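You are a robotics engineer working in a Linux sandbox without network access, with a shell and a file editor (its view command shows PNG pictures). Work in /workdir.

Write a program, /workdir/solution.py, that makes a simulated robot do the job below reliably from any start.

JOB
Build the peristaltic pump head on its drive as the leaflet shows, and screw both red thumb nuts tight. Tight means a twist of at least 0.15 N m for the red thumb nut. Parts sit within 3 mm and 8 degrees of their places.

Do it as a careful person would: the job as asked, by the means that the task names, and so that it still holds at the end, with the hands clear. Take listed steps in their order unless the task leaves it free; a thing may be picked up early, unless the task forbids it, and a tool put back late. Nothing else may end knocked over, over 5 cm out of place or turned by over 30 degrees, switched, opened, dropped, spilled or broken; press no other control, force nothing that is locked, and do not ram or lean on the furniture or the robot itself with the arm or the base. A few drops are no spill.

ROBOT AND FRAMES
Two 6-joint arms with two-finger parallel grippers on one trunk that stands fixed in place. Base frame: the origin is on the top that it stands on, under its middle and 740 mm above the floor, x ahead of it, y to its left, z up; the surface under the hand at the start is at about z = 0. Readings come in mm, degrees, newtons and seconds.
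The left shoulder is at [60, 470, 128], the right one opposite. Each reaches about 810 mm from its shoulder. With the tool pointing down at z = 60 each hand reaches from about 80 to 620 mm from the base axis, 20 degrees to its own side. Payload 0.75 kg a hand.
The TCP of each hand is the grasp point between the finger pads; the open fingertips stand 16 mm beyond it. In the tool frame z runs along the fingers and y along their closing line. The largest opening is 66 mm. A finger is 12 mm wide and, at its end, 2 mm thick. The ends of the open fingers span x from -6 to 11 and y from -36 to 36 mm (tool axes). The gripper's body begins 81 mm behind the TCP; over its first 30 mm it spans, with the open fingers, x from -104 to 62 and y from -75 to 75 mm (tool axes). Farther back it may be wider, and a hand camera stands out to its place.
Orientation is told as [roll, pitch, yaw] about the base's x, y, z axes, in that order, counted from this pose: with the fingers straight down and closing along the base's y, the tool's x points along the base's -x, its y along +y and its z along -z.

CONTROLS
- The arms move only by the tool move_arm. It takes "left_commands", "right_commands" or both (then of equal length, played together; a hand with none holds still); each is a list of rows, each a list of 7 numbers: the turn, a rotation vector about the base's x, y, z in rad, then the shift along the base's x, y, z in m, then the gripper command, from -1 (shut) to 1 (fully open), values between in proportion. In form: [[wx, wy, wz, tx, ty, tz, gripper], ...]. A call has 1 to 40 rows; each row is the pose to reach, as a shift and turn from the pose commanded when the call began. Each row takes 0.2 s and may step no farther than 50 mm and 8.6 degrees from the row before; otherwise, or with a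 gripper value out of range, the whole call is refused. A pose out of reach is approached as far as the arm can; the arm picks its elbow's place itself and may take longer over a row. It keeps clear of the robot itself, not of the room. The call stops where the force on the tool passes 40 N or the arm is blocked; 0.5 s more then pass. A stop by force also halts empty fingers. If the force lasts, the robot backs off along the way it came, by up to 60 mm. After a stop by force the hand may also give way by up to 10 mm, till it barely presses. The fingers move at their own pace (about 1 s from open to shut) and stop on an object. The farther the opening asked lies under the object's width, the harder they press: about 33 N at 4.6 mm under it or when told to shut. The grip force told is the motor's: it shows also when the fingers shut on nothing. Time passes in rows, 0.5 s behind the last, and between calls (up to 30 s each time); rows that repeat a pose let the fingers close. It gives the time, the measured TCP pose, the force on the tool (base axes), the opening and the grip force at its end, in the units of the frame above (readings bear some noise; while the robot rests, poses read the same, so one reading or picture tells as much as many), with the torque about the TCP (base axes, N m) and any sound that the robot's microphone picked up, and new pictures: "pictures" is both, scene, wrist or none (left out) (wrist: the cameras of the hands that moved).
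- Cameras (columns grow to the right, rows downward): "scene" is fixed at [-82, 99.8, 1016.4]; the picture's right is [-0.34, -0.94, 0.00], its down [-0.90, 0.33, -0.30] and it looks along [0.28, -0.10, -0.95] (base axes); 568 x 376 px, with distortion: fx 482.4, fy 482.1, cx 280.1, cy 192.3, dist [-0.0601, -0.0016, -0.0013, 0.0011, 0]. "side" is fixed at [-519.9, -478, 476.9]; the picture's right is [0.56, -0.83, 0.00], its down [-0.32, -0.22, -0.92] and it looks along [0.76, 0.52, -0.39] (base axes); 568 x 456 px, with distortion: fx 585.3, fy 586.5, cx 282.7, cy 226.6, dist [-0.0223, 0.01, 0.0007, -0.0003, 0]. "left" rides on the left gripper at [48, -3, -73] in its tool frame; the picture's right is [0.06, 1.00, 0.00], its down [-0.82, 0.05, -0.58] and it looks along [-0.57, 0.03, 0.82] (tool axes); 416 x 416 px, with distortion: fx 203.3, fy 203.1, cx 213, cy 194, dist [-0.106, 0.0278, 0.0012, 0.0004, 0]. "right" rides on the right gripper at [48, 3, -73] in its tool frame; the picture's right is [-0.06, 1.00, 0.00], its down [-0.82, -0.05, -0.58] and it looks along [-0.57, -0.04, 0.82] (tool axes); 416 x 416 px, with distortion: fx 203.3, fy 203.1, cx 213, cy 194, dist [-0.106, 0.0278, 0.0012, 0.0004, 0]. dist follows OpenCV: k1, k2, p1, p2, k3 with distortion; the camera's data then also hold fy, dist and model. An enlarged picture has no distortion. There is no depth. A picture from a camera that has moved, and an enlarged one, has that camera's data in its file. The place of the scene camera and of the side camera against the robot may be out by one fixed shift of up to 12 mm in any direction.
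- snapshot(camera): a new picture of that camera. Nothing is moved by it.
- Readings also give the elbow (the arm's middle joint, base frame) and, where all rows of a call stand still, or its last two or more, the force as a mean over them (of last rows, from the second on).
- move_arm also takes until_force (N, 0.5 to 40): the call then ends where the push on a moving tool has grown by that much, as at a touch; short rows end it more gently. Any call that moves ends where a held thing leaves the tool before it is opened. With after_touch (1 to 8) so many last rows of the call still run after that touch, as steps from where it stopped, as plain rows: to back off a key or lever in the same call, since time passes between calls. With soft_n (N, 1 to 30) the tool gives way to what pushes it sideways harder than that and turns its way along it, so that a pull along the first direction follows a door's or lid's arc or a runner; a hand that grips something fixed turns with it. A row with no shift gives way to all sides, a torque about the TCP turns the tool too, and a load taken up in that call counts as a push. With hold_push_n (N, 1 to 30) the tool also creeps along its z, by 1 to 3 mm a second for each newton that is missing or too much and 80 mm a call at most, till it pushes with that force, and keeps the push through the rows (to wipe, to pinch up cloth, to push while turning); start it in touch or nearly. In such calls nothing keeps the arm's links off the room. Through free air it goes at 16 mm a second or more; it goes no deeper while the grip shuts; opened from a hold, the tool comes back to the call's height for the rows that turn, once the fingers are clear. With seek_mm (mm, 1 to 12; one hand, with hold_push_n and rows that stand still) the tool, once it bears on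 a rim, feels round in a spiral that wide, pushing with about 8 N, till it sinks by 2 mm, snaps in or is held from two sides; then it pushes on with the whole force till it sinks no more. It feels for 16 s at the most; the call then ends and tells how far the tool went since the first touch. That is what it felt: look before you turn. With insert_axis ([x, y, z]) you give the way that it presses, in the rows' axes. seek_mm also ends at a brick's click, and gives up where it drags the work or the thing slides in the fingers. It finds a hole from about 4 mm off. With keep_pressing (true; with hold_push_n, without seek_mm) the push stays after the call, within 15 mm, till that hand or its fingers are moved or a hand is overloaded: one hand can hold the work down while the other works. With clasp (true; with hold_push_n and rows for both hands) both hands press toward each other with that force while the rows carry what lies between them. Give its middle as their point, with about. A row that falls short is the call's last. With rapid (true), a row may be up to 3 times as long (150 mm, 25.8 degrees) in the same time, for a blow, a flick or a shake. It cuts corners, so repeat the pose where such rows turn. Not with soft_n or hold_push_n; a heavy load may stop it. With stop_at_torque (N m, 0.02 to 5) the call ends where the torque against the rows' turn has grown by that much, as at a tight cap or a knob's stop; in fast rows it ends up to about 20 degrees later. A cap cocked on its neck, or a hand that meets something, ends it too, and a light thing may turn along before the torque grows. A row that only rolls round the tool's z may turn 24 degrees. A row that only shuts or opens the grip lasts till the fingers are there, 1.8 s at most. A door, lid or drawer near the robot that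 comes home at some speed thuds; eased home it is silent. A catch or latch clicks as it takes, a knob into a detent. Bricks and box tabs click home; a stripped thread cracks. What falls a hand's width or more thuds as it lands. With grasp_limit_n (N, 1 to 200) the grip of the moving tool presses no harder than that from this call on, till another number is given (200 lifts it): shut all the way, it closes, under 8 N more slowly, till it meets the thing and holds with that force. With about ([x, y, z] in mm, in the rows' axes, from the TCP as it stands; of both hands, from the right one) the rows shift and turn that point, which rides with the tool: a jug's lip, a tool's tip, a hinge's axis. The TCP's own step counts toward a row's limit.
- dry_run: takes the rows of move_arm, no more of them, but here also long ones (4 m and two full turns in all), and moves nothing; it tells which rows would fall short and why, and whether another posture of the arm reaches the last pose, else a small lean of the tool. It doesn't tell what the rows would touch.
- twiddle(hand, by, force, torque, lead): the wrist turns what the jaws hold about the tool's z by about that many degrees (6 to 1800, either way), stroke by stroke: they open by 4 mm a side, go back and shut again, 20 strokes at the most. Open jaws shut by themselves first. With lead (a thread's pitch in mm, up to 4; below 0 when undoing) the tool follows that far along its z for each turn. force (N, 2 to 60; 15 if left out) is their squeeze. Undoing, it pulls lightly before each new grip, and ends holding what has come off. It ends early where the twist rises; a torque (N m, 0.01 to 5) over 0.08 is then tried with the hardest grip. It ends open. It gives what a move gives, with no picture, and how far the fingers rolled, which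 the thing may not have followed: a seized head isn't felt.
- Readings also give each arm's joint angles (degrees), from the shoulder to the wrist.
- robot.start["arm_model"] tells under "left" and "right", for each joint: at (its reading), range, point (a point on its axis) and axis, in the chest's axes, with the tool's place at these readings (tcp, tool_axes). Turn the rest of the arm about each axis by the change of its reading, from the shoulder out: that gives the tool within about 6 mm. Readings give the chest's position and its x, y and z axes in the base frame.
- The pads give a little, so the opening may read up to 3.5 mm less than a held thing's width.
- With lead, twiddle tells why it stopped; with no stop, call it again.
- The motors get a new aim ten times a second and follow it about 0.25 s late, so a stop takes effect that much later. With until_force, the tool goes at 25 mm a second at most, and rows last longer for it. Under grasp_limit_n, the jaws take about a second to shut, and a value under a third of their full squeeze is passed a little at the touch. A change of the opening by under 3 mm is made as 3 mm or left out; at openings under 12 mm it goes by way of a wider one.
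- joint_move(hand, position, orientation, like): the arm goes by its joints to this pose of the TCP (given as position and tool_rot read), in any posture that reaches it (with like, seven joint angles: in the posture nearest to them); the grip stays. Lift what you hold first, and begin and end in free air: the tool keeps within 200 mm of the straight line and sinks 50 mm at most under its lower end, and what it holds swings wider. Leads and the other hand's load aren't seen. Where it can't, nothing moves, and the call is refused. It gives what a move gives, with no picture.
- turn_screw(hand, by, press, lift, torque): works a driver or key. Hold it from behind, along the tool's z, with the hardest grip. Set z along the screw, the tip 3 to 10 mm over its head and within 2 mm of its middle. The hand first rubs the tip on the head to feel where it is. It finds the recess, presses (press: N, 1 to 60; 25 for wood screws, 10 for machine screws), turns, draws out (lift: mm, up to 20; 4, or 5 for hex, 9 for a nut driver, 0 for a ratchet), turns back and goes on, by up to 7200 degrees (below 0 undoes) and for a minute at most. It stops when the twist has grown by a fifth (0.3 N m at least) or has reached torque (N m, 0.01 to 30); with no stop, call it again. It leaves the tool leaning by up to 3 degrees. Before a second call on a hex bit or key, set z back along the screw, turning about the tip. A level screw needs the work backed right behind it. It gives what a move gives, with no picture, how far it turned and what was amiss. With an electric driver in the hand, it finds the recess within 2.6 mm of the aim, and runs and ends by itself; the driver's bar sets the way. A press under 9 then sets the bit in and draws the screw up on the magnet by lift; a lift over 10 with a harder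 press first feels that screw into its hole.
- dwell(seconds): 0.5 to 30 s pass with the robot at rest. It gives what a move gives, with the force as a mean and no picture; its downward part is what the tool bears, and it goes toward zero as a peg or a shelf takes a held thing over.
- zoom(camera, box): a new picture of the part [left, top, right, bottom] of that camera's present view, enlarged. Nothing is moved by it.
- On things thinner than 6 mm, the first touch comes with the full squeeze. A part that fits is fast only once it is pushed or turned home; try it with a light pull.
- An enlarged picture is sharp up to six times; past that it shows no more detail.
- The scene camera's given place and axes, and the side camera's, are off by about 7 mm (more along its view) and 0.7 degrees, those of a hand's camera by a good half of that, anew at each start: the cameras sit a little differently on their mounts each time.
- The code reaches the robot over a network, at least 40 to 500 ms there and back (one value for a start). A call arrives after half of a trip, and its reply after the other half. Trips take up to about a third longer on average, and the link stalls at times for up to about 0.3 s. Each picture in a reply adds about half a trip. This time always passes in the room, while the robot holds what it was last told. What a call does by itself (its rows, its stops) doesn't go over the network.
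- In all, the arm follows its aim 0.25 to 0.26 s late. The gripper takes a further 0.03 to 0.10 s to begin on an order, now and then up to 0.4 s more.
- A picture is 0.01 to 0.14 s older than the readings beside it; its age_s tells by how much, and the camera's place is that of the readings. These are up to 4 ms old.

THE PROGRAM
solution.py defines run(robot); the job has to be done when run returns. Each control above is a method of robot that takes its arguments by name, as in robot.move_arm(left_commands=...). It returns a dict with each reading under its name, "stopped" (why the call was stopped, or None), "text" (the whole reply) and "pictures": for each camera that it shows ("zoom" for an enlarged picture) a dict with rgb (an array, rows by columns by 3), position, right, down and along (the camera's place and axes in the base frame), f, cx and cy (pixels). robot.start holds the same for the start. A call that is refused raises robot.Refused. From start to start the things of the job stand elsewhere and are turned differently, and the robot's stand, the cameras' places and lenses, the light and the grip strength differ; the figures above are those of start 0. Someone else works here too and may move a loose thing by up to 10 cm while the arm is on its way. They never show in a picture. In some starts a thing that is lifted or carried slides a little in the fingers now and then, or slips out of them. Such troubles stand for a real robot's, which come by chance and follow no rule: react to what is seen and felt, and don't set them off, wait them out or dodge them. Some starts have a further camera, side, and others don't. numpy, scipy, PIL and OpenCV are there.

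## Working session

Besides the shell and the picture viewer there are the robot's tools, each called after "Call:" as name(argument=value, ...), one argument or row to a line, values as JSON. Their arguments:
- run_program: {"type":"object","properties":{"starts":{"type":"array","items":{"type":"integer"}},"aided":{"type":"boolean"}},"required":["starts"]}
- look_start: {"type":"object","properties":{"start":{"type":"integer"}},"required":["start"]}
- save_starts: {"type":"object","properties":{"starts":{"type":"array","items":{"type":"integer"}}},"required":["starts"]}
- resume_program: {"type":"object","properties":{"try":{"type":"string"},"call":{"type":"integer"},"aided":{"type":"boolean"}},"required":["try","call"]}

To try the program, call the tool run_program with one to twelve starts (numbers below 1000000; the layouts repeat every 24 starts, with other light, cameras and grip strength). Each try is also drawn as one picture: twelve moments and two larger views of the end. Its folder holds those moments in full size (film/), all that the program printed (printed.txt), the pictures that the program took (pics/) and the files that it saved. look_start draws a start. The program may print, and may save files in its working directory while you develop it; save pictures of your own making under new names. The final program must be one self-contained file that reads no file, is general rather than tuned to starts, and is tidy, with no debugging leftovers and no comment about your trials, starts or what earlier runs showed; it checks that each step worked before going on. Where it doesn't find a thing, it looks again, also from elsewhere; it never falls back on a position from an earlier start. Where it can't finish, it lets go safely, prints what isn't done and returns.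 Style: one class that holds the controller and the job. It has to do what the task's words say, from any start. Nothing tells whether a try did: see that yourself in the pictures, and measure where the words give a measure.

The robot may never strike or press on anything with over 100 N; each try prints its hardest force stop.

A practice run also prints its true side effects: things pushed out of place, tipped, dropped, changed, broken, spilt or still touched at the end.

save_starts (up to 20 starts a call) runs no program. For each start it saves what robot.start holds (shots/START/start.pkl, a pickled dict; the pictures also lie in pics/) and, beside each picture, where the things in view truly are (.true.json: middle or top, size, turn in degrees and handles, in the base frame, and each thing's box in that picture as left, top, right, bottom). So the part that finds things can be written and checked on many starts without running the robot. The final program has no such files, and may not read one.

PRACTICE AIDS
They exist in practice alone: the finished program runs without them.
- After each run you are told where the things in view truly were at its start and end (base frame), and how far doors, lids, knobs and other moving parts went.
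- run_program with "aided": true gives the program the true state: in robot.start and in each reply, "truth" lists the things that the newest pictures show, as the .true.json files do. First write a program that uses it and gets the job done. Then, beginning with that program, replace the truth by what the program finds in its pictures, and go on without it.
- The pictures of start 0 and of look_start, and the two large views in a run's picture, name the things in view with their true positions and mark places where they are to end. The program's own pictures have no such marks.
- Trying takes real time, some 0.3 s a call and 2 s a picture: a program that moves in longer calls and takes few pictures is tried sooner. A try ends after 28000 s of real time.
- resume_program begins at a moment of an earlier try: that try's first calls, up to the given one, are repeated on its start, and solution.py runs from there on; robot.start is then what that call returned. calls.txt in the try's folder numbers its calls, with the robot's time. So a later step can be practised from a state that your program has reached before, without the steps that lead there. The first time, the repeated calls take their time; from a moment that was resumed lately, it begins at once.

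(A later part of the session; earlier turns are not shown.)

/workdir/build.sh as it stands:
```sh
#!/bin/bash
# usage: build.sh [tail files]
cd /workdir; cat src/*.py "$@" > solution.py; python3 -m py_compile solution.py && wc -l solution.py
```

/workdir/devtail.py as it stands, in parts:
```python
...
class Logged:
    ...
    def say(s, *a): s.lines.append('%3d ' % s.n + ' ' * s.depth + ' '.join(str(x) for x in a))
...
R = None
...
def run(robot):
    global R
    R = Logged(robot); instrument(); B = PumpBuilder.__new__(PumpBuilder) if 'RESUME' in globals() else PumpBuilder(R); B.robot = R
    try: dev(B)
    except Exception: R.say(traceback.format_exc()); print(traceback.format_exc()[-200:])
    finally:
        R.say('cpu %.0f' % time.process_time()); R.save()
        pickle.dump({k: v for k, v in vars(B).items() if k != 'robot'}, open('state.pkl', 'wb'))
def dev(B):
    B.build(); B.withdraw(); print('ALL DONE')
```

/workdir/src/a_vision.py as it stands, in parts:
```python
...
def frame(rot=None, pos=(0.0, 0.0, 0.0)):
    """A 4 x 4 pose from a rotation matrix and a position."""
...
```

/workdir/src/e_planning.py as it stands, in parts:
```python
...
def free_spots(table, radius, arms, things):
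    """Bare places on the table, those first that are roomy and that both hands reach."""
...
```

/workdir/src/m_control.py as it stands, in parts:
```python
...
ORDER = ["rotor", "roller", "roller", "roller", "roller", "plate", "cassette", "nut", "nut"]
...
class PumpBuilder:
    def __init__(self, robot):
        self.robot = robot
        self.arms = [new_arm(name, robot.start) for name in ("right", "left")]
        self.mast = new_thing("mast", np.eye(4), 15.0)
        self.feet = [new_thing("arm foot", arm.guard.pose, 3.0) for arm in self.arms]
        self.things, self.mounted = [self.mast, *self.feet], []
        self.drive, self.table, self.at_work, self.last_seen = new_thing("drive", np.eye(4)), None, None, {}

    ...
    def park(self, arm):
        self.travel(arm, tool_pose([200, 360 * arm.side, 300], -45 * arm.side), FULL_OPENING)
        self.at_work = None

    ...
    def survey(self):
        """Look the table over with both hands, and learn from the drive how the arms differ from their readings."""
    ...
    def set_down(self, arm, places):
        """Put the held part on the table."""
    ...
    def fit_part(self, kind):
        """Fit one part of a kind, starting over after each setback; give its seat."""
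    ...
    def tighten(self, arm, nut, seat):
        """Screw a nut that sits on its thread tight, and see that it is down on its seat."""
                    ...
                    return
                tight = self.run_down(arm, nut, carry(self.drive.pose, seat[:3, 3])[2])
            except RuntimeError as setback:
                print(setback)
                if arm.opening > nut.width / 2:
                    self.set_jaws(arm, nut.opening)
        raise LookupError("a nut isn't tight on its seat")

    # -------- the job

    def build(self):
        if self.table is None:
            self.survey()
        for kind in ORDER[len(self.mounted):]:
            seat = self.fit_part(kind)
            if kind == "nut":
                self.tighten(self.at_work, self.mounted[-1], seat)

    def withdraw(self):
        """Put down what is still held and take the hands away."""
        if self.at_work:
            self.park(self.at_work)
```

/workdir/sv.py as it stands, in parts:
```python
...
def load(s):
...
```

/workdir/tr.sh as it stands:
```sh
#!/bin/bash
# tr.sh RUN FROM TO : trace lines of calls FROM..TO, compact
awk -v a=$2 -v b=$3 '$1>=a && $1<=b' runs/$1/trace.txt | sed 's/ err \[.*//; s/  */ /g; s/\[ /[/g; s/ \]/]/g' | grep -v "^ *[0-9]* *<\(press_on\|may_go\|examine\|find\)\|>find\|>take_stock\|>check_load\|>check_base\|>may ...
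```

```bash
cd /workdir && ./tr.sh 024_start1 20 200 400 | grep -v '>settle' | awk '/>stroke/{printf "\nSTROKE %s %s: ", $1, $4" "$5" "$6; ins=1; next} /<stroke/{print; ins=0; next} ins&&/ mv /{match($0,/j-?[0-9]+ M-?[0-9.]+/); printf "%s ", substr($0,RSTART,RLENGTH); if ($0 ~ /torque/) printf "(stop) "; next} !/ mv |fit nut|grip_nut/{print substr($0,1,140)}'
```

```text
STROKE 21 nut[223.1 38.7 97.2]: j145 M0.05 j116 M0.04 j-152 M0.03  24 <stroke []

STROKE 29 nut[222.7 38.9 96.1]: j145 M0.07 j116 M0.03 j-152 M0.04  32 <stroke []

STROKE 36 nut[222.8 39. 95.2]: j146 M0.03 j116 M0.06 j-153 M0.01  39 <stroke []

STROKE 45 nut[222.9 39. 94.3]: j145 M0.07 j115 M0.03 j-152 M0.01  48 <stroke []

STROKE 53 nut[222.7 39.1 93.1]: j145 M0.02 j115 M0.02 j-152 M0.03  56 <stroke []

STROKE 60 nut[222.9 39.5 92.3]: j146 M0.06 j116 M0.05 j86 M0.01 j56 M0.02 j26 M0.02 j-4 M0.00 j-34 M0.00 j-64 M0.04 j-93 M0.04 j-123 M0.01 j-153 M0.06  71 <stroke []

STROKE 75 nut[222.1 40. 91.6]: j146 M0.03 j116 M0.05 j86 M0.05 j56 M0.00 j26 M0.00 j-3 M0.03 j-34 M0.07 j-63 M0.17 j-69 M0.22 j-74 M0.27 j-80 M0.31  86 <stroke [4]
 87 <run_down True
 88 >travel L [222.1 40. 133.6] 32.4
 90 fit drive with cassette 0.78/342 at [250.5 -17.8 -0.1] yaw 24.5 tilt 0.6 d [-0.7 2.1 -0.4 0.1 0. -0.5]
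 90 >seated L nut[222. 42.2 91.3] [223.4 41.1 91.3] 0.0
 91 <seated True
 91 CHECKPOINT 402
 91 >fit_part nut
 91 >fetch nut [[249.9 -17.1 102.8]]
 91 >take L nut[22.8 207.3 -3.3] grip(20.4, 6, 0)/255
 91 >travel L [22.7 207. 61.2] 32.4
 92 >examine L nut[22.8 207.3 -3.3]
 93 >review L [22.4 204.1 6.7] nut[22.5 204.2 -0.3]
 96 >press_on L [22.2 203.5 19.2] 14
100 >mount L drive with cassette[250.5 -17.8 -0.1] [[0. 0. 102.9]]
100 >travel L [249.1 -16.9 149.6]
101 >line_up L drive with cassette[250.5 -17.8 -0.1] [0. 0. 102.9] 16.8
103 fit drive with cassette 0.69/331 at [251.7 -17.2 -0.2] yaw 24.6 tilt 0.7 d [1.2 0.6 -0.1 -0.1 -0. 0.1]
107 fit drive with cassette 0.74/334 at [251.5 -17.4 -0.6] yaw 24.6 tilt 0.8 d [-0.3 -0.3 -0.4 -0.1 0. -0.]
107 <line_up [250. -16.2 122.]
107 >start_nut L [250. -16.2 122.] 12.8
107 >press_on L [250. -16.2 128.8] 12
109 <start_nut True
109 >let_go L 12.0
111 >seated L nut[249.9 -16.7 107.9] [250.8 -16.4 102.3] 12.8
112 <seated True
112 <mount [0. 0. 102.9]
112 <fit_part [0. 0. 102.9]
112 CHECKPOINT 423
112 >tighten L nut[250.5 -17. 108.2] [0. 0. 102.9]
113 >travel L [250.5 -17. 150.2] 32.4
115 fit drive with cassette 0.77/454 at [251.5 -17.3 -0.4] yaw 24.7 tilt 0.8 d [0. 0.1 0.3 0.1 -0. 0.1]
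115 >run_down L nut[250.5 -17. 108.5] 102.5

STROKE 122 nut[250.5 -16.6 108.9]: j139 M-0.03 j109 M0.04 j-159 M0.05 125 <stroke []

STROKE 130 nut[250.2 -16.8 108.1]: j139 M0.04 j109 M-0.02 j-159 M0.05 133 <stroke []

STROKE 138 nut[250.1 -16.9 107.3]: j138 M0.04 j108 M0.04 j-159 M0.02 141 <stroke []

STROKE 145 nut[250.4 -17. 106.4]: j139 M0.02 j109 M0.02 j-159 M-0.02 148 <stroke []

STROKE 152 nut[250.1 -17.2 105.5]: j139 M0.02 j110 M0.05 j-159 M0.01 155 <stroke []

STROKE 159 nut[249.9 -16.9 104.6]: j139 M0.00 j110 M0.04 j-159 M0.02 162 <stroke []

STROKE 169 nut[250. -16.8 103.6]: j138 M0.05 j109 M0.02 j-49 M0.02 j-78 M0.13 j-84 M0.17 j-90 M0.20 j-95 M0.35 j-101 M0.35 177 <stroke [5]
178 <run_down True
179 >travel L [250. -16.8 144.9] 32.4
181 fit drive with cassette 0.74/407 at [251.4 -17.3 -0.2] yaw 24.6 tilt 1.2 d [-0.1 -0. 0.1 -0.2 -0.1 -0.1]
181 >seated L nut[249.8 -16.6 103.] [250.6 -16.1 102.6] 0.0
182 <seated True
182 >withdraw
182 >park L
182 >travel L [200. 360. 300.] 66.0
183 cpu 9
```

View /workdir/runs/024_start1/film.png

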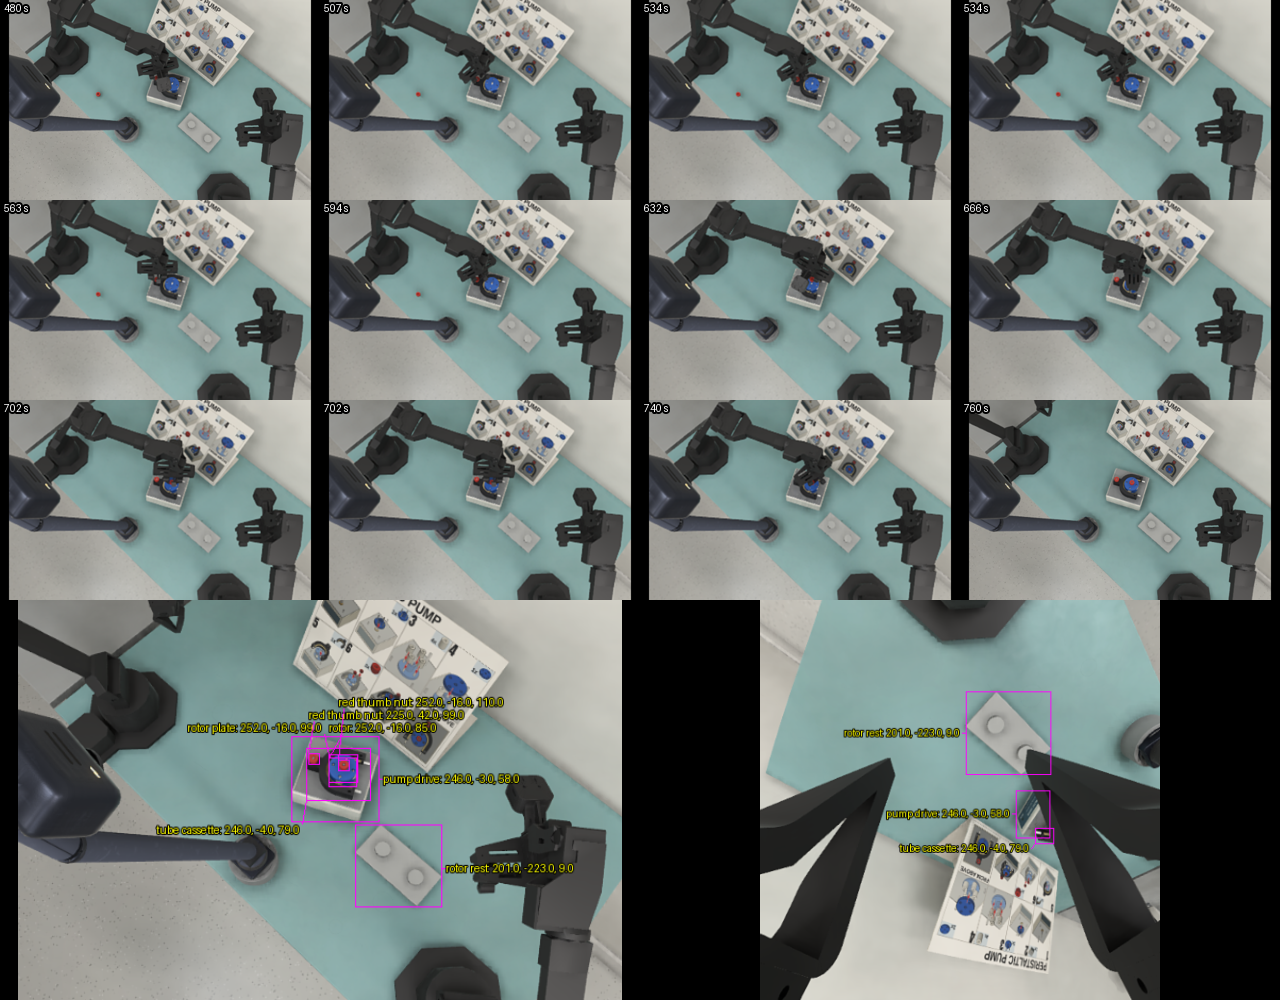

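```bash
cd /workdir && df -h . | tail -1; du -sh runs/014_start1 runs/024_start1; python3 - <<'E'
def sub(path, old, new):
    s=open(path).read(); assert s.count(old)==1,(path,old,s.count(old)); open(path,'w').write(s.replace(old,new))
M='src/m_control.py'
s=open(M).read()
a=s.index('    # -------- the job')
s=s[:a]+'''    # -------- the job

    def build(self):
        if self.table is None:
            self.survey()
        while self.done < len(ORDER):
            kind = ORDER[self.done]
            seat = self.fit_part(kind)
            if kind == "nut":
                self.tighten(self.at_work, self.mounted[-1], seat)
            self.done += 1

    def withdraw(self, arm):
        """Put down what the hand still holds, and take it away from the work."""
        if arm.load:
            spots = free_spots(self.table, arm.load.shape.radius, self.arms, self.things)
            self.set_down(arm, [frame(None, spot) for spot in spots])
        self.park(arm)

    def work(self):
        setbacks = (LookupError, RuntimeError, self.robot.Refused)
        try:
            self.build()
        except setbacks as trouble:
            print("Gave up: %s. Not done: %s." % (trouble, ", ".join(ORDER[self.done:])))
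        for _ in range(3):
            try:
                if self.at_work:
                    self.withdraw(self.at_work)
            except setbacks as trouble:
                print(trouble)


def run(robot):
    PumpBuilder(robot).work()
'''
s=s.replace("self.things, self.mounted = [self.mast, *self.feet], []","self.things, self.mounted, self.done = [self.mast, *self.feet], [], 0")
open(M,'w').write(s)
sub('devtail.py',"    B.build(); B.withdraw(); print('ALL DONE')","    B.work(); print('done', B.done)")
sub('devtail.py',"    try: dev(B)","    import builtins; globals()['print'] = lambda *a: (R.say('PRINT', *a), builtins.print(*[str(x)[:70] for x in a]))\n    try: dev(B)")
E
./build.sh devtail.py
```

```text
/dev/vda        252G  3.6G   78G   5% /
213M	runs/014_start1
77M	runs/024_start1
1836 solution.py
```

Call:
run_program(
  starts=[120,122,123,124,130,143],
)

```text
start 120: the program ran to its end; ended at 722 s after 449 calls; force stops 0; side effects: none; picture: runs/025_start120/film.png
truly, at the start (base frame, mm): pump drive middle [170.0, 34.0, 58.0], turned 133.0 degrees; rotor middle [100.0, -216.0, 16.0], turned -48.0 degrees; rotor plate middle [183.0, -220.0, 22.0], turned -82.0 degrees; roller middle [9.0, -228.0, 10.0], turned 84.0 degrees; roller middle [322.0, -139.0, 10.0], turned -126.0 degrees; roller middle [207.0, -308.0, 10.0], turned 178.0 degrees; roller middle [26.0, -78.0, 10.0], turned 92.0 degrees; tube cassette middle [273.0, 300.0, 13.0], turned -115.0 degrees; red thumb nut middle [10.0, 186.0, 7.0], turned 55.0 degrees; red thumb nut middle [252.0, 199.0, 7.0], turned -87.0 degrees; pump head leaflet middle [491.0, 84.0, 133.0], turned -96.0 degrees; rotor rest middle [177.0, -176.0, 9.0], turned -82.0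 degrees
truly, at the end (base frame, mm): pump drive middle [167.0, 35.0, 58.0], turned 131.0 degrees; rotor middle [178.0, 45.0, 85.0], turned -47.0 degrees; rotor plate middle [178.0, 45.0, 99.0], turned -48.0 degrees; roller middle [164.0, 60.0, 85.0], turned 52.0 degrees; roller middle [193.0, 59.0, 85.0], turned -56.0 degrees; roller middle [192.0, 29.0, 85.0], turned -51.0 degrees; roller middle [163.0, 31.0, 85.0], turned 15.0 degrees; tube cassette middle [168.0, 36.0, 79.0], turned 132.0 degrees; red thumb nut middle [178.0, 44.0, 110.0], turned 168.0 degrees; red thumb nut middle [130.0, 2.0, 99.0], turned -109.0 degrees; rotor rest middle [177.0, -176.0, 9.0], turned -82.0 degrees
done 9

start 122: the program ran to its end; ended at 916 s after 458 calls; force stops 27, the hardest at 52 N; side effects: pp cassette is still touched; pp nut1 is still touched; picture: runs/025_start122/film.png
truly, at the start (base frame, mm): pump drive middle [149.0, -66.0, 58.0], turned 94.0 degrees; rotor middle [2.0, 128.0, 16.0], turned 111.0 degrees; rotor plate middle [236.0, 229.0, 22.0], turned 93.0 degrees; roller middle [280.0, -106.0, 10.0], turned -178.0 degrees; roller middle [127.0, 70.0, 10.0], turned 13.0 degrees; roller middle [86.0, 260.0, 10.0], turned 160.0 degrees; roller middle [198.0, 353.0, 10.0], turned -91.0 degrees; tube cassette middle [30.0, -284.0, 13.0], turned 116.0 degrees; red thumb nut middle [318.0, -155.0, 7.0], turned -72.0 degrees; red thumb nut middle [210.0, -340.0, 7.0], turned 115.0 degrees; rotor rest middle [238.0, 186.0, 9.0], turned 93.0 degrees
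truly, at the end (base frame, mm): pump drive middle [337.0, -21.0, 85.0], turned 150.0 degrees; rotor middle [349.0, 3.0, 71.0], turned 150.0 degrees; rotor plate middle [356.0, 16.0, 71.0], turned 150.0 degrees; roller middle [346.0, 5.0, 50.0], turned 151.0 degrees; roller middle [367.0, -7.0, 68.0], turned -30.0 degrees; roller middle [351.0, 1.0, 92.0], turned 150.0 degrees; roller middle [331.0, 13.0, 74.0], turned 151.0 degrees; tube cassette middle [347.0, -3.0, 84.0], turned 150.0 degrees; red thumb nut middle [300.0, 3.0, 8.0], turned -156.0 degrees; red thumb nut middle [366.0, 16.0, 135.0], turned 150.0 degrees; rotor rest middle [238.0, 185.0, 9.0], turned 93.0 degrees
the right hand was stopped on its way
the right hand was stopped on its way
the right hand was stopped on its way
the right hand was stopped on its way
the right hand was stopped on its way
the right hand was stopped on its way
the right hand was stopped on its way
the right hand was stopped on its way
the right hand was stopped on its way
the right hand was stopped on its way
the right hand was stopped on its way
the right hand was stopped on its way
the right hand was stopped on its way
the right hand was stopped on its way
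the right hand was stopped on its way
the right hand was stopped on its way
the right hand was stopped on its way
the right hand was stopped on its way
the right hand was stopped on its way
the right hand was stopped on its way
the right hand was stopped on its way
the right hand was stopped on its way
the right hand was stopped on its way
the right hand was stopped on its way
the right hand was stopped on its way
Gave up: the nut doesn't go on. Not done: nut, nut.
the right hand was stopped on its way
the right hand was stopped on its way
the right hand was stopped on its way
done 7

start 123: the program ran to its end; ended at 240 s after 131 calls; force stops 0; side effects: none; picture: runs/025_start123/film.png
truly, at the start (base frame, mm): pump drive middle [190.0, -8.0, 58.0], turned -91.0 degrees; rotor middle [-39.0, -278.0, 16.0], turned -98.0 degrees; rotor plate middle [204.0, -237.0, 22.0], turned -105.0 degrees; roller middle [-82.0, -62.0, 10.0], turned 116.0 degrees; roller middle [119.0, -237.0, 10.0], turned -113.0 degrees; roller middle [16.0, -77.0, 10.0], turned 163.0 degrees; roller middle [98.0, -279.0, 10.0], turned -123.0 degrees; tube cassette middle [147.0, 216.0, 13.0], turned 133.0 degrees; red thumb nut middle [78.0, -2.0, 7.0], turned -156.0 degrees; red thumb nut middle [-54.0, 141.0, 7.0], turned 25.0 degrees; rotor rest middle [215.0, -195.0, 9.0], turned -105.0 degrees; pump head leaflet middle [451.0, -56.0, 133.0], turned -86.0 degrees
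truly, at the end (base frame, mm): pump drive middle [190.0, -8.0, 58.0], turned -91.0 degrees; rotor middle [176.0, -8.0, 85.0], turned -91.0 degrees; rotor plate middle [204.0, -237.0, 22.0], turned -105.0 degrees; roller middle [-82.0, -62.0, 10.0], turned 116.0 degrees; roller middle [176.0, -29.0, 85.0], turned -113.0 degrees; roller middle [155.0, -7.0, 85.0], turned 86.0 degrees; roller middle [176.0, 13.0, 85.0], turned -138.0 degrees; tube cassette middle [147.0, 216.0, 13.0], turned 133.0 degrees; red thumb nut middle [78.0, -2.0, 7.0], turned -156.0 degrees; red thumb nut middle [-54.0, 141.0, 7.0], turned 25.0 degrees; rotor rest middle [215.0, -195.0, 9.0], turned -105.0 degrees; pump head leaflet middle [451.0, -56.0, 133.0], turned -86.0 degrees
no free way for the right hand
no free way for the right hand
no free way for the right hand
no free way for the right hand
no free way for the right hand
no free way for the right hand
no free way for the right hand
no free way for the right hand
no free way for the right hand
no free way for the right hand
no free way for the right hand
no free way for the right hand
no free way for the right hand
no free way for the right hand
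no free way for the right hand
no free way for the right hand
no free way for the right hand
no free way for the right hand
no free way for the right hand
no free way for the right hand
no free way for the right hand
no free way for the right hand
no free way for the right hand
no free way for the right hand
no free way for the right hand
no free way for the right hand
no free way for the right hand
no free way for the right hand
no free way for the right hand
no free way for the right hand
Gave up: the roller doesn't go on. Not done: roller, plate, cassette, 
done 4

start 124: the program ran to its end; ended at 581 s after 251 calls; force stops 0; side effects: none; picture: runs/025_start124/film.png
truly, at the start (base frame, mm): pump drive middle [276.0, 93.0, 58.0], turned 1.0 degrees; rotor middle [122.0, -23.0, 24.0], turned -95.0 degrees; rotor plate middle [285.0, -185.0, 22.0], turned -69.0 degrees; roller middle [65.0, -89.0, 10.0], turned 81.0 degrees; roller middle [74.0, -284.0, 10.0], turned 18.0 degrees; roller middle [48.0, -230.0, 10.0], turned -175.0 degrees; roller middle [216.0, -317.0, 10.0], turned 16.0 degrees; tube cassette middle [53.0, 228.0, 13.0], turned 22.0 degrees; red thumb nut middle [158.0, 194.0, 7.0], turned 145.0 degrees; red thumb nut middle [153.0, -18.0, 7.0], turned -81.0 degrees; pump head leaflet middle [476.0, -40.0, 133.0], turned -89.0 degrees; rotor rest middle [269.0, -144.0, 9.0], turned -69.0 degrees
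truly, at the end (base frame, mm): pump drive middle [276.0, 93.0, 58.0], turned 1.0 degrees; rotor middle [277.0, 79.0, 85.0], turned -179.0 degrees; rotor plate middle [285.0, -185.0, 22.0], turned -69.0 degrees; roller middle [298.0, 79.0, 85.0], turned 98.0 degrees; roller middle [277.0, 58.0, 85.0], turned 139.0 degrees; roller middle [276.0, 100.0, 85.0], turned -112.0 degrees; roller middle [256.0, 78.0, 85.0], turned -164.0 degrees; tube cassette middle [53.0, 228.0, 13.0], turned 22.0 degrees; red thumb nut middle [158.0, 194.0, 7.0], turned 145.0 degrees; red thumb nut middle [153.0, -18.0, 7.0], turned -81.0 degrees; rotor rest middle [269.0, -144.0, 9.0], turned -69.0 degrees
Gave up: no plate is to be seen that a hand can take. Not done: plate,
done 5

start 130: the program ran to its end; ended at 169 s after 68 calls; force stops 0; side effects: none; picture: runs/025_start130/film.png
truly, at the start (base frame, mm): pump drive middle [223.0, 10.0, 58.0], turned -103.0 degrees; rotor middle [251.0, -346.0, 25.0], turned 170.0 degrees; rotor plate middle [173.0, -223.0, 22.0], turned -90.0 degrees; roller middle [286.0, -349.0, 10.0], turned -43.0 degrees; roller middle [35.0, -267.0, 10.0], turned -26.0 degrees; roller middle [115.0, -325.0, 10.0], turned 44.0 degrees; roller middle [4.0, -105.0, 10.0], turned 86.0 degrees; tube cassette middle [100.0, 218.0, 13.0], turned 87.0 degrees; red thumb nut middle [250.0, 193.0, 7.0], turned 175.0 degrees; red thumb nut middle [6.0, 125.0, 7.0], turned -179.0 degrees; rotor rest middle [173.0, -179.0, 9.0], turned -90.0 degrees; pump head leaflet middle [462.0, 25.0, 133.0], turned -100.0 degrees
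truly, at the end (base frame, mm): pump drive middle [223.0, 10.0, 58.0], turned -103.0 degrees; rotor middle [251.0, -346.0, 25.0], turned 170.0 degrees; rotor plate middle [173.0, -223.0, 22.0], turned -90.0 degrees; roller middle [286.0, -349.0, 10.0], turned -43.0 degrees; roller middle [35.0, -267.0, 10.0], turned -26.0 degrees; roller middle [115.0, -325.0, 10.0], turned 44.0 degrees; roller middle [4.0, -105.0, 10.0], turned 86.0 degrees; tube cassette middle [100.0, 218.0, 13.0], turned 87.0 degrees; red thumb nut middle [250.0, 193.0, 7.0], turned 175.0 degrees; red thumb nut middle [6.0, 125.0, 7.0], turned -179.0 degrees; rotor rest middle [173.0, -179.0, 9.0], turned -90.0 degrees
Gave up: no rotor is to be seen that a hand can take. Not done: rotor,
done 0

start 143: the program ran to its end; ended at 230 s after 86 calls; force stops 0; side effects: pp roller2 on the floor; picture: runs/025_start143/film.png
truly, at the start (base frame, mm): pump drive middle [216.0, -50.0, 58.0], turned -122.0 degrees; rotor middle [61.0, -330.0, 29.0], turned 57.0 degrees; rotor plate middle [208.0, -302.0, 22.0], turned -89.0 degrees; roller middle [65.0, 69.0, 10.0], turned 175.0 degrees; roller middle [72.0, -170.0, 10.0], turned -99.0 degrees; roller middle [68.0, -310.0, 10.0], turned -172.0 degrees; roller middle [280.0, -437.0, 10.0], turned -10.0 degrees; tube cassette middle [266.0, 155.0, 13.0], turned 80.0 degrees; red thumb nut middle [77.0, 148.0, 7.0], turned -138.0 degrees; red thumb nut middle [107.0, 355.0, 7.0], turned 32.0 degrees; rotor rest middle [207.0, -258.0, 9.0], turned -89.0 degrees; pump head leaflet middle [478.0, -82.0, 133.0], turned -86.0 degrees
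truly, at the end (base frame, mm): pump drive middle [216.0, -50.0, 58.0], turned -122.0 degrees; rotor middle [6.0, -313.0, 22.0], turned 78.0 degrees; rotor plate middle [208.0, -302.0, 22.0], turned -89.0 degrees; roller middle [65.0, 69.0, 10.0], turned 175.0 degrees; roller middle [72.0, -170.0, 10.0], turned -99.0 degrees; roller middle [-256.0, 12.0, -732.0], turned -141.0 degrees; roller middle [280.0, -437.0, 10.0], turned -10.0 degrees; tube cassette middle [266.0, 155.0, 13.0], turned 80.0 degrees; red thumb nut middle [77.0, 148.0, 7.0], turned -138.0 degrees; red thumb nut middle [107.0, 355.0, 7.0], turned 32.0 degrees; rotor rest middle [207.0, -258.0, 9.0], turned -89.0 degrees
Gave up: no rotor is to be seen that a hand can take. Not done: rotor,
done 0
```

```bash
cd /workdir && grep -n "CHECKPOINT\|PRINT" runs/025_start122/trace.txt | head -20; n=$(grep "CHECKPOINT" runs/025_start122/trace.txt | tail -1 | awk '{print $1}'); ./tr.sh 025_start122 $n $((n+75)) 180 | grep -v '>settle' | head -110
```

```text
83: 23   CHECKPOINT 23
167: 53   CHECKPOINT 53
238: 80   CHECKPOINT 80
324:115   CHECKPOINT 115
401:146   CHECKPOINT 146
483:181   CHECKPOINT 181
613:237   CHECKPOINT 237
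704:275   CHECKPOINT 275
993:428    PRINT the right hand was stopped on its way
1006:432    PRINT the right hand was stopped on its way
1013:433    PRINT the right hand was stopped on its way
1020:434    PRINT the right hand was stopped on its way
1027:435    PRINT the right hand was stopped on its way
1034:436    PRINT the right hand was stopped on its way
1041:437    PRINT the right hand was stopped on its way
1048:438    PRINT the right hand was stopped on its way
1055:439    PRINT the right hand was stopped on its way
1062:440    PRINT the right hand was stopped on its way
1069:441    PRINT the right hand was stopped on its way
1076:442    PRINT the right hand was stopped on its way
275 fit cassette 0.84/134 at [168.4 -67.4 66.4] yaw 94.1 tilt 0.5 d [-0.8 -0.3 0.6 0.1 0.1 -0.1]
275 fit cassette 0.83/134 at [168.4 -67.3 66.6] yaw 94.1 tilt 0.4 d [-0.9 -0.1 -4.2 0.3 0.1 -0.1]
275 fit cassette 0.29/49 at [169.7 -66.6 76.7] yaw 94.3 tilt 0.6 d [0.5 0.6 0.9 -0. 0.2 0.2]
275 fit cassette 0.28/47 at [170.1 -66.2 79.7] yaw 94.6 tilt 0.6 d [0.9 0.9 -1.1 -0.2 -0.6 0.5]
275 fit cassette 0.25/41 at [169.7 -66.8 84.7] yaw 94.8 tilt 0.6 d [0.4 0.4 -1.1 -0.3 -0.1 0.6]
275 fit cassette 0.20/32 at [168.5 -67.7 91.2] yaw 94.3 tilt 0.3 d [-0.8 -0.5 0.4 0.2 0. 0.2]
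275 fit cassette 0.22/36 at [169.4 -67.7 96.1] yaw 93.7 tilt 0.3 d [0.2 -0.5 0.2 0.1 -0.1 -0.4]
275 fit cassette 0.19/30 at [169.8 -66.5 100.9] yaw 94.5 tilt 0.5 d [0.6 0.7 0.1 -0.2 -0.3 0.4]
275 fit cassette 0.30/48 at [169.6 -66.9 106.7] yaw 95.5 tilt 0.8 d [0.4 0.3 0.9 -0.1 0.4 1.3]
275 <seated True
275 <mount [0. 0. 66.]
275 <fit_part [0. 0. 66.]
275 CHECKPOINT 275
275 >fit_part nut
275 >fetch nut [[169.4 -67. 102.7] [105.5 -71.7 92.2]]
275 >take R nut[219.1 -341.4 -4.9] grip(20.4, 6, 0)/0
275 >travel R [219. -341.3 59.6] 32.4
276 mv 15 went [106.9 -268.5 -71.7] off [0.9 0.2 0.3 -0.1 -0.2 -0.3] F [1.4 -0.1 3.8] w 32.2 j35 M-0.03 
276 >examine R nut[219.1 -341.4 -4.9]
277 fit nut* 0.91/91 at [217. -340.7 -0.5] yaw 0.0 tilt 0.6 d [-2.1 0.7 4.4 0. 0.6 0.]
277 >review R [217.1 -340.7 6.5] nut[217. -340.7 -0.5]
280 mv 3 went [-0.6 -0. -16.9] off [1.3 -0.4 -0. -0.1 -0.3 -0.1] F [0.2 1. 3.5] w 32.2 j33 M0.03 
281 mv 1 went [-2.2 -0.5 -0.6] off [-0.9 -0.9 -0.6 -0. 0.3 0.4] F [0.7 1.1 2.1] w 32.2 j33 M-0.01 
282 mv 1 went [0.3 0.5 -0.1] off [-0.6 -0.4 -0.7 0. 0.1 0.1] F [-2.2 -1.4 -1.2] w 32.2 j33 M0.01 
282 >press_on R [217.7 -340.7 19.] 14
283 mv 6 went [0.6 1.4 -23.2] off [0.3 0.9 0.1 -0. -0.1 0.1] F [0.5 1.5 4.1] w 32.2 j33 M0.01 14 
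284 mv 1 went [-0.1 -0.1 -0.4] off [-0.1 -0.1 -0.4 0. 0. 0.] F [-0.3 1.3 7.7] w 18.7 j33 M0.02 
285 mv 4 went [-0.9 -1.9 30.2] off [-0.7 -1.1 -0.1 0.1 -0. -0.1] F [-0.9 0.4 -5.1] w 18.7 j33 M0.00 
286 fit nut 0.97/62 at [0.3 -0.1 19.7] yaw 12.6 tilt 179.8 d [-0.5 -0.1 0.1 0. 0.1 -0.]
286 >mount R drive with cassette[168.9 -67.5 -0.2] [[0. 0. 102.9] [0. 64. 92.]]
286 >travel R [105.9 -71.5 136.]
287 mv 17 went [-111.8 269.8 85.8] off [-0.7 -0.5 -1.3 -0.2 -0. -0.2] F [0.6 1.1 3.] w 18.7 j74 M-0.01 
287 >line_up R drive with cassette[168.9 -67.5 -0.2] [0. 64. 92.] 14.2
288 fit nut 1.00/64 at [0.4 -0.1 19.2] yaw 65.4 tilt 179.8 d [0.1 -0. -0.4 0.2 -0.4 0.]
289 fit drive with cassette 0.73/201 at [169.2 -67.3 0.3] yaw 94.1 tilt 0.3 d [0.3 0.2 0.5 0. -0.2 -0.]
290 mv 2 went [1.2 0.6 -8.8] off [0.3 -0.1 0. -0.2 -0. 0.1] F [-0.2 1.5 2.9] w 18.7 j74 M0.03 
291 fit nut 0.97/62 at [0.4 -0.1 19.3] yaw 83.8 tilt 179.7 d [-0. -0. 0.1 0.1 -0. 0.]
292 fit drive with cassette 0.68/181 at [169.1 -67.1 0.2] yaw 94.1 tilt 0.2 d [-0.1 0.2 -0.1 0.1 -0.1 0.]
293 mv 1 went [-1. 0.3 -1.2] off [-0.4 0. -1. -0.1 0.1 0.1] F [1.3 5.5 2.2] w 18.7 j74 M0.00 
293 <line_up [105.7 -71.2 111.5]
293 >start_nut R [105.7 -71.2 111.5] 10.2
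293 >press_on R [105.7 -71.2 115.7] 12
294 mv 3 went [0.3 0.3 -3.5] off [-0.1 0.4 5.5 0.2 0.1 -0.2] F [0.6 1.3 3.7] w 18.7 j74 M-0.01 12 w 4 (right hand): the force on the tool changed by as muc
295 mv 2 went [0.4 -0.7 -5.2] off [0.3 -0.3 0.3 -0.1 0. 0.2] F [0. 3.9 6.5] w 18.7 j74 M-0.03 12 w 3 (right hand): the force on the tool changed by as muc
296 mv 2 went [1.4 1.7 -3.4] off [1.4 1.9 -2.4 0.8 0.1 -1.2] F [1.5 7. -1.1] w 17.4 j-155 M-0.27 0.2 
296 <start_nut True
296 >let_go R 12.0
297 mv 1 went [-0.2 -2.2 -0.2] off [-0.2 -2.2 -0.2 -0.6 -0. 1.1] F [0.8 -1.8 -0.2] w 32.5 j-156 M0.01 
298 mv 2 went [-0.9 -2.7 10.6] off [-0.9 -2.7 -1.4 -0.3 0.3 0.2] F [0.6 0. -3.7] w 32.5 j-157 M-0.03 
298 >seated R nut[107.4 -69.2 93.3] [105.3 -71.3 92.2] 10.2
299 fit nut 0.25/25 at [106.1 -71.3 92.3] yaw -130.9 tilt 0.7 d [0.8 0. 0. -0.4 0.3 -0.]
299 fit nut 0.89/89 at [104. -73.8 97.5] yaw -130.9 tilt 1.3 d [-1.2 -2.4 0.2 1.1 -1. 0.]
299 fit nut 0.82/82 at [104.2 -73.5 98.1] yaw -130.9 tilt 1.1 d [-1.1 -2.2 -4.1 1. -0.8 0.]
299 fit nut 0.66/66 at [104.3 -73.4 99.4] yaw -130.9 tilt 0.9 d [-1. -2. -7.9 -0.2 0.8 -0.]
299 <seated False
299 >fetch nut [[169.1 -66.7 103.1] [105.3 -71.3 92.2]]
299 >take R nut[328. -156.6 -3.7] grip(20.4, 6, 0)/150
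299 >travel R [327.4 -156.3 60.8] 32.4
300 mv 23 went [220.9 -81.6 -62.9] off [-0.2 -0.1 -0.7 0.4 -0.1 0.3] F [1.4 2.1 3.2] w 32.5 j-106 M-0.01 
300 >examine R nut[328. -156.6 -3.7]
301 fit nut* 0.89/89 at [324.6 -154.8 -0.] yaw 0.0 tilt 0.7 d [-3.4 1.8 3.7 -0.3 -0.7 -0.]
301 >review R [324.5 -154.8 7.] nut[324.6 -154.8 -0.]
304 mv 3 went [-4.5 2.1 -16.3] off [-0.9 0.1 0.3 0.1 0.1 0.3] F [-0.1 0.5 2.3] w 32.5 j-104 M-0.01 
304 >press_on R [323.9 -154.5 19.5] 14
305 mv 7 went [1.4 -0.2 -24.3] off [0.2 0. 0. 0.3 -0.1 0.] F [0.8 1.2 2.6] w 32.5 j-104 M0.00 14 
306 mv 1 went [-0.1 -0.3 -0.3] off [-0.1 -0.3 -0.3 -0.1 0.1 0.] F [0.2 1.1 5.3] w 18.5 j-104 M0.00 
307 mv 4 went [-1. 0.2 30.] off [-0.9 -0.1 -0.3 -0. 0.1 -0.1] F [-0.2 0.1 -4.] w 18.5 j-104 M-0.01 
308 fit nut 0.98/60 at [0.2 0. 19.6] yaw -51.2 tilt 179.4 d [-0.2 -0.1 0.1 -0.1 0.3 0.]
308 >mount R drive with cassette[169.1 -67.1 0.2] [[0. 0. 102.9] [0. 64. 92.]]
308 >travel R [105.1 -71.2 136.]
309 mv 18 went [-217.9 83.3 86.5] off [0.1 -0.1 -0.3 0. 0.1 0.2] F [0.9 -0.4 1.8] w 18.5 j-16 M-0.01 
309 >line_up R drive with cassette[169.1 -67.1 0.2] [0. 64. 92.] 14.2
310 fit nut 0.75/46 at [-0. -0.1 19.9] yaw -80.6 tilt 179.4 d [-0.2 -0.1 0.3 0.1 0.1 -0.]
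311 fit drive with cassette 0.65/326 at [167.9 -67.8 0.5] yaw 95.3 tilt 0.1 d [-1.2 -0.7 0.3 0.3 -0. 1.2]
312 mv 2 went [-1.2 -1.4 -5.8] off [0. 1.4 3.3 0.7 -0.1 -0.] F [2.3 8.3 3.7] w 18.5 j-15 M0.03 
313 mv 1 went [0. -0.1 -0.1] off [0.1 1.4 3.1 0.5 -0.1 0.] F [1.2 1.1 10.6] w 18.5 j-15 M0.01 
314 mv 1 went [0.1 -0. -0.] off [0.2 1.4 3. 0.6 0.1 0.] F [0.2 1.9 13.4] w 18.5 j-16 M0.01 
315 mv 1 went [-0. -0.1 -0.1] off [0.1 1.3 3. 0.5 -0.2 -0.] F [2. 4.1 13.2] w 18.5 j-15 M0.00 
316 mv 1 went [0. -0.1 -0.] off [0.2 1.2 3. 0.5 -0.2 0.] F [0.7 1.7 11.5] w 18.5 j-15 M0.02 
317 mv 1 went [0. -0.1 -0.] off [0.2 1.1 3. 0.5 -0.2 0.] F [0. 4.9 17.2] w 18.5 j-15 M0.03 
318 fit nut 0.87/52 at [-0.7 -0.1 20.7] yaw 90.9 tilt 179.7 d [-0.7 -0.1 0.8 0. -0.6 0.]
319 fit drive with cassette 0.67/323 at [167.9 -68. -0.] yaw 95.4 tilt 0.1 d [-0. -0.2 -0.5 0. -0. 0.1]
320 mv 1 went [0. -0.1 -0.1] off [0.3 1.8 2.7 0.9 0.1 -0.] F [-0.3 5.2 16.] w 18.5 j-16 M-0.03 
321 mv 1 went [0.4 -0.6 0.2] off [0.7 1.2 2.8 0.8 0.1 -0.] F [1.1 4.5 14.4] w 18.5 j-16 M0.02 
322 mv 1 went [-0.1 -1.2 -0.1] off [0.6 0. 2.7 0.3 -0.1 -0.] F [0.3 -0.2 12.8] w 18.5 j-15 M0.03 
323 mv 1 went [-0.1 -0.1 0.] off [0.5 -0.1 2.7 0.3 -0.2 -0.] F [0.9 1.1 17.7] w 18.5 j-15 M0.04 
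324 mv 1 went [0. -0. -0.1] off [0.5 -0.1 2.6 0.4 -0.1 0.2] F [1.8 0.9 16.7] w 18.5 j-16 M0.01 
325 mv 1 went [-0. 0. -0.] off [0.5 -0.1 2.6 0.3 -0.1 0.3] F [1.3 1.9 19.5] w 18.5 j-16 M0.05 
325 <line_up [103.9 -74.9 112.7]
325 >start_nut R [103.9 -74.9 112.7] 10.2
326 mv 1 went [0. 0. -0.1] off [0.5 -0.1 3.5 0.3 -0.1 -0.2] F [0.6 -2.8 18.4] w 18.5 j-15 M0.04 
327 mv 1 went [-0.1 0. 0.] off [0.4 -0.1 3.5 0.3 -0.2 -0.2] F [1.6 -1.2 19.9] w 18.5 j-15 M-0.03 
328 mv 1 went [0. -0. 0.] off [0.4 -0.1 3.5 0.3 -0.2 -0.2] F [1.1 -0.5 23.8] w 18.5 j-15 M-0.05 
329 mv 1 went [-0. 0. -0.] off [0.4 -0.1 3.5 0.3 -0.2 -0.] F [1.5 -3.8 21.1] w 18.5 j-15 M-0.06 
330 mv 1 went [-0. 0.1 -0.1] off [0.4 0. 3.4 0.3 -0.2 0.1] F [1.5 -2.9 23.2] w 18.5 j-15 M0.00 
331 mv 1 went [0.1 -0. -0.] off [0.5 -0. 3.4 0.4 0. 0.1] F [0.3 -1.6 25.8] w 18.5 j-16 M0.05 
331 >press_on R [103.9 -74.9 116.9] 12
332 mv 4 went [-0.5 0.4 -1.4] off [-0. 0.3 11.1 0.9 0. 0.1] F [0.2 2.5 6.8] w 18.5 j-16 M0.03 12 w 5 (right hand): the force on the tool changed by as muc
333 mv 3 went [-0. 0.1 0.1] off [-0.1 0.4 11.2 1.2 -0.1 0.1] F [0.8 2. 6.] w 18.5 j-16 M0.07 12 w 3 (right hand): the force on the tool changed by as muc
333 <start_nut False
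334 mv 1 went [0.1 -0.8 0.2] off [0. -0.4 -2.6 -0.4 0. -0.1] F [-2.1 -6.3 -1.3] w 18.5 j-15 M0.03 
334 >line_up R drive with cassette[167.9 -68. -0.] [0. 64. 92.] 14.2
335 fit nut 0.87/52 at [-0.7 -0.2 19.4] yaw -76.7 tilt 179.6 d [0. -0. -1.3 0.1 0.5 -0.]
336 fit drive with cassette 0.66/309 at [167.6 -68. 0.2] yaw 95.4 tilt 0.2 d [-0.3 0. 0.2 0.1 0. -0.]
337 mv 1 went [0.7 1.2 -0.] off [0.9 0.8 2.3 -0. -0.1 0.] F [0.7 4. 8.7] w 18.5 j-16 M0.00 
338 mv 1 went [-0.1 -0.1 0.1] off [0.8 0.8 2.4 0.3 -0.1 -0.1] F [2.4 8.2 4.4] w 18.5 j-15 M0.03 
339 mv 1 went [-0. -0.1 -0.1] off [0.8 0.7 2.3 0.4 -0.1 -0.] F [2.3 4.6 7.6] w 18.5 j-16 M0.05 
340 mv 1 went [0.1 -0.1 -0.2] off [0.9 0.7 2.2 0.5 -0.1 -0.] F [2.9 3.7 10.8] w 18.5 j-16 M0.04 
341 mv 1 went [-0. 0. 0.] off [0.9 0.8 2.2 0.4 -0.2 -0.1] F [3. -1.2 12.3] w 18.5 j-15 M0.04 
342 mv 1 went [-0.1 -0. -0.] off [0.8 0.7 2.2 0.3 -0.1 -0.1] F [2.5 0.2 15.7] w 18.5 j-15 M-0.01 
```

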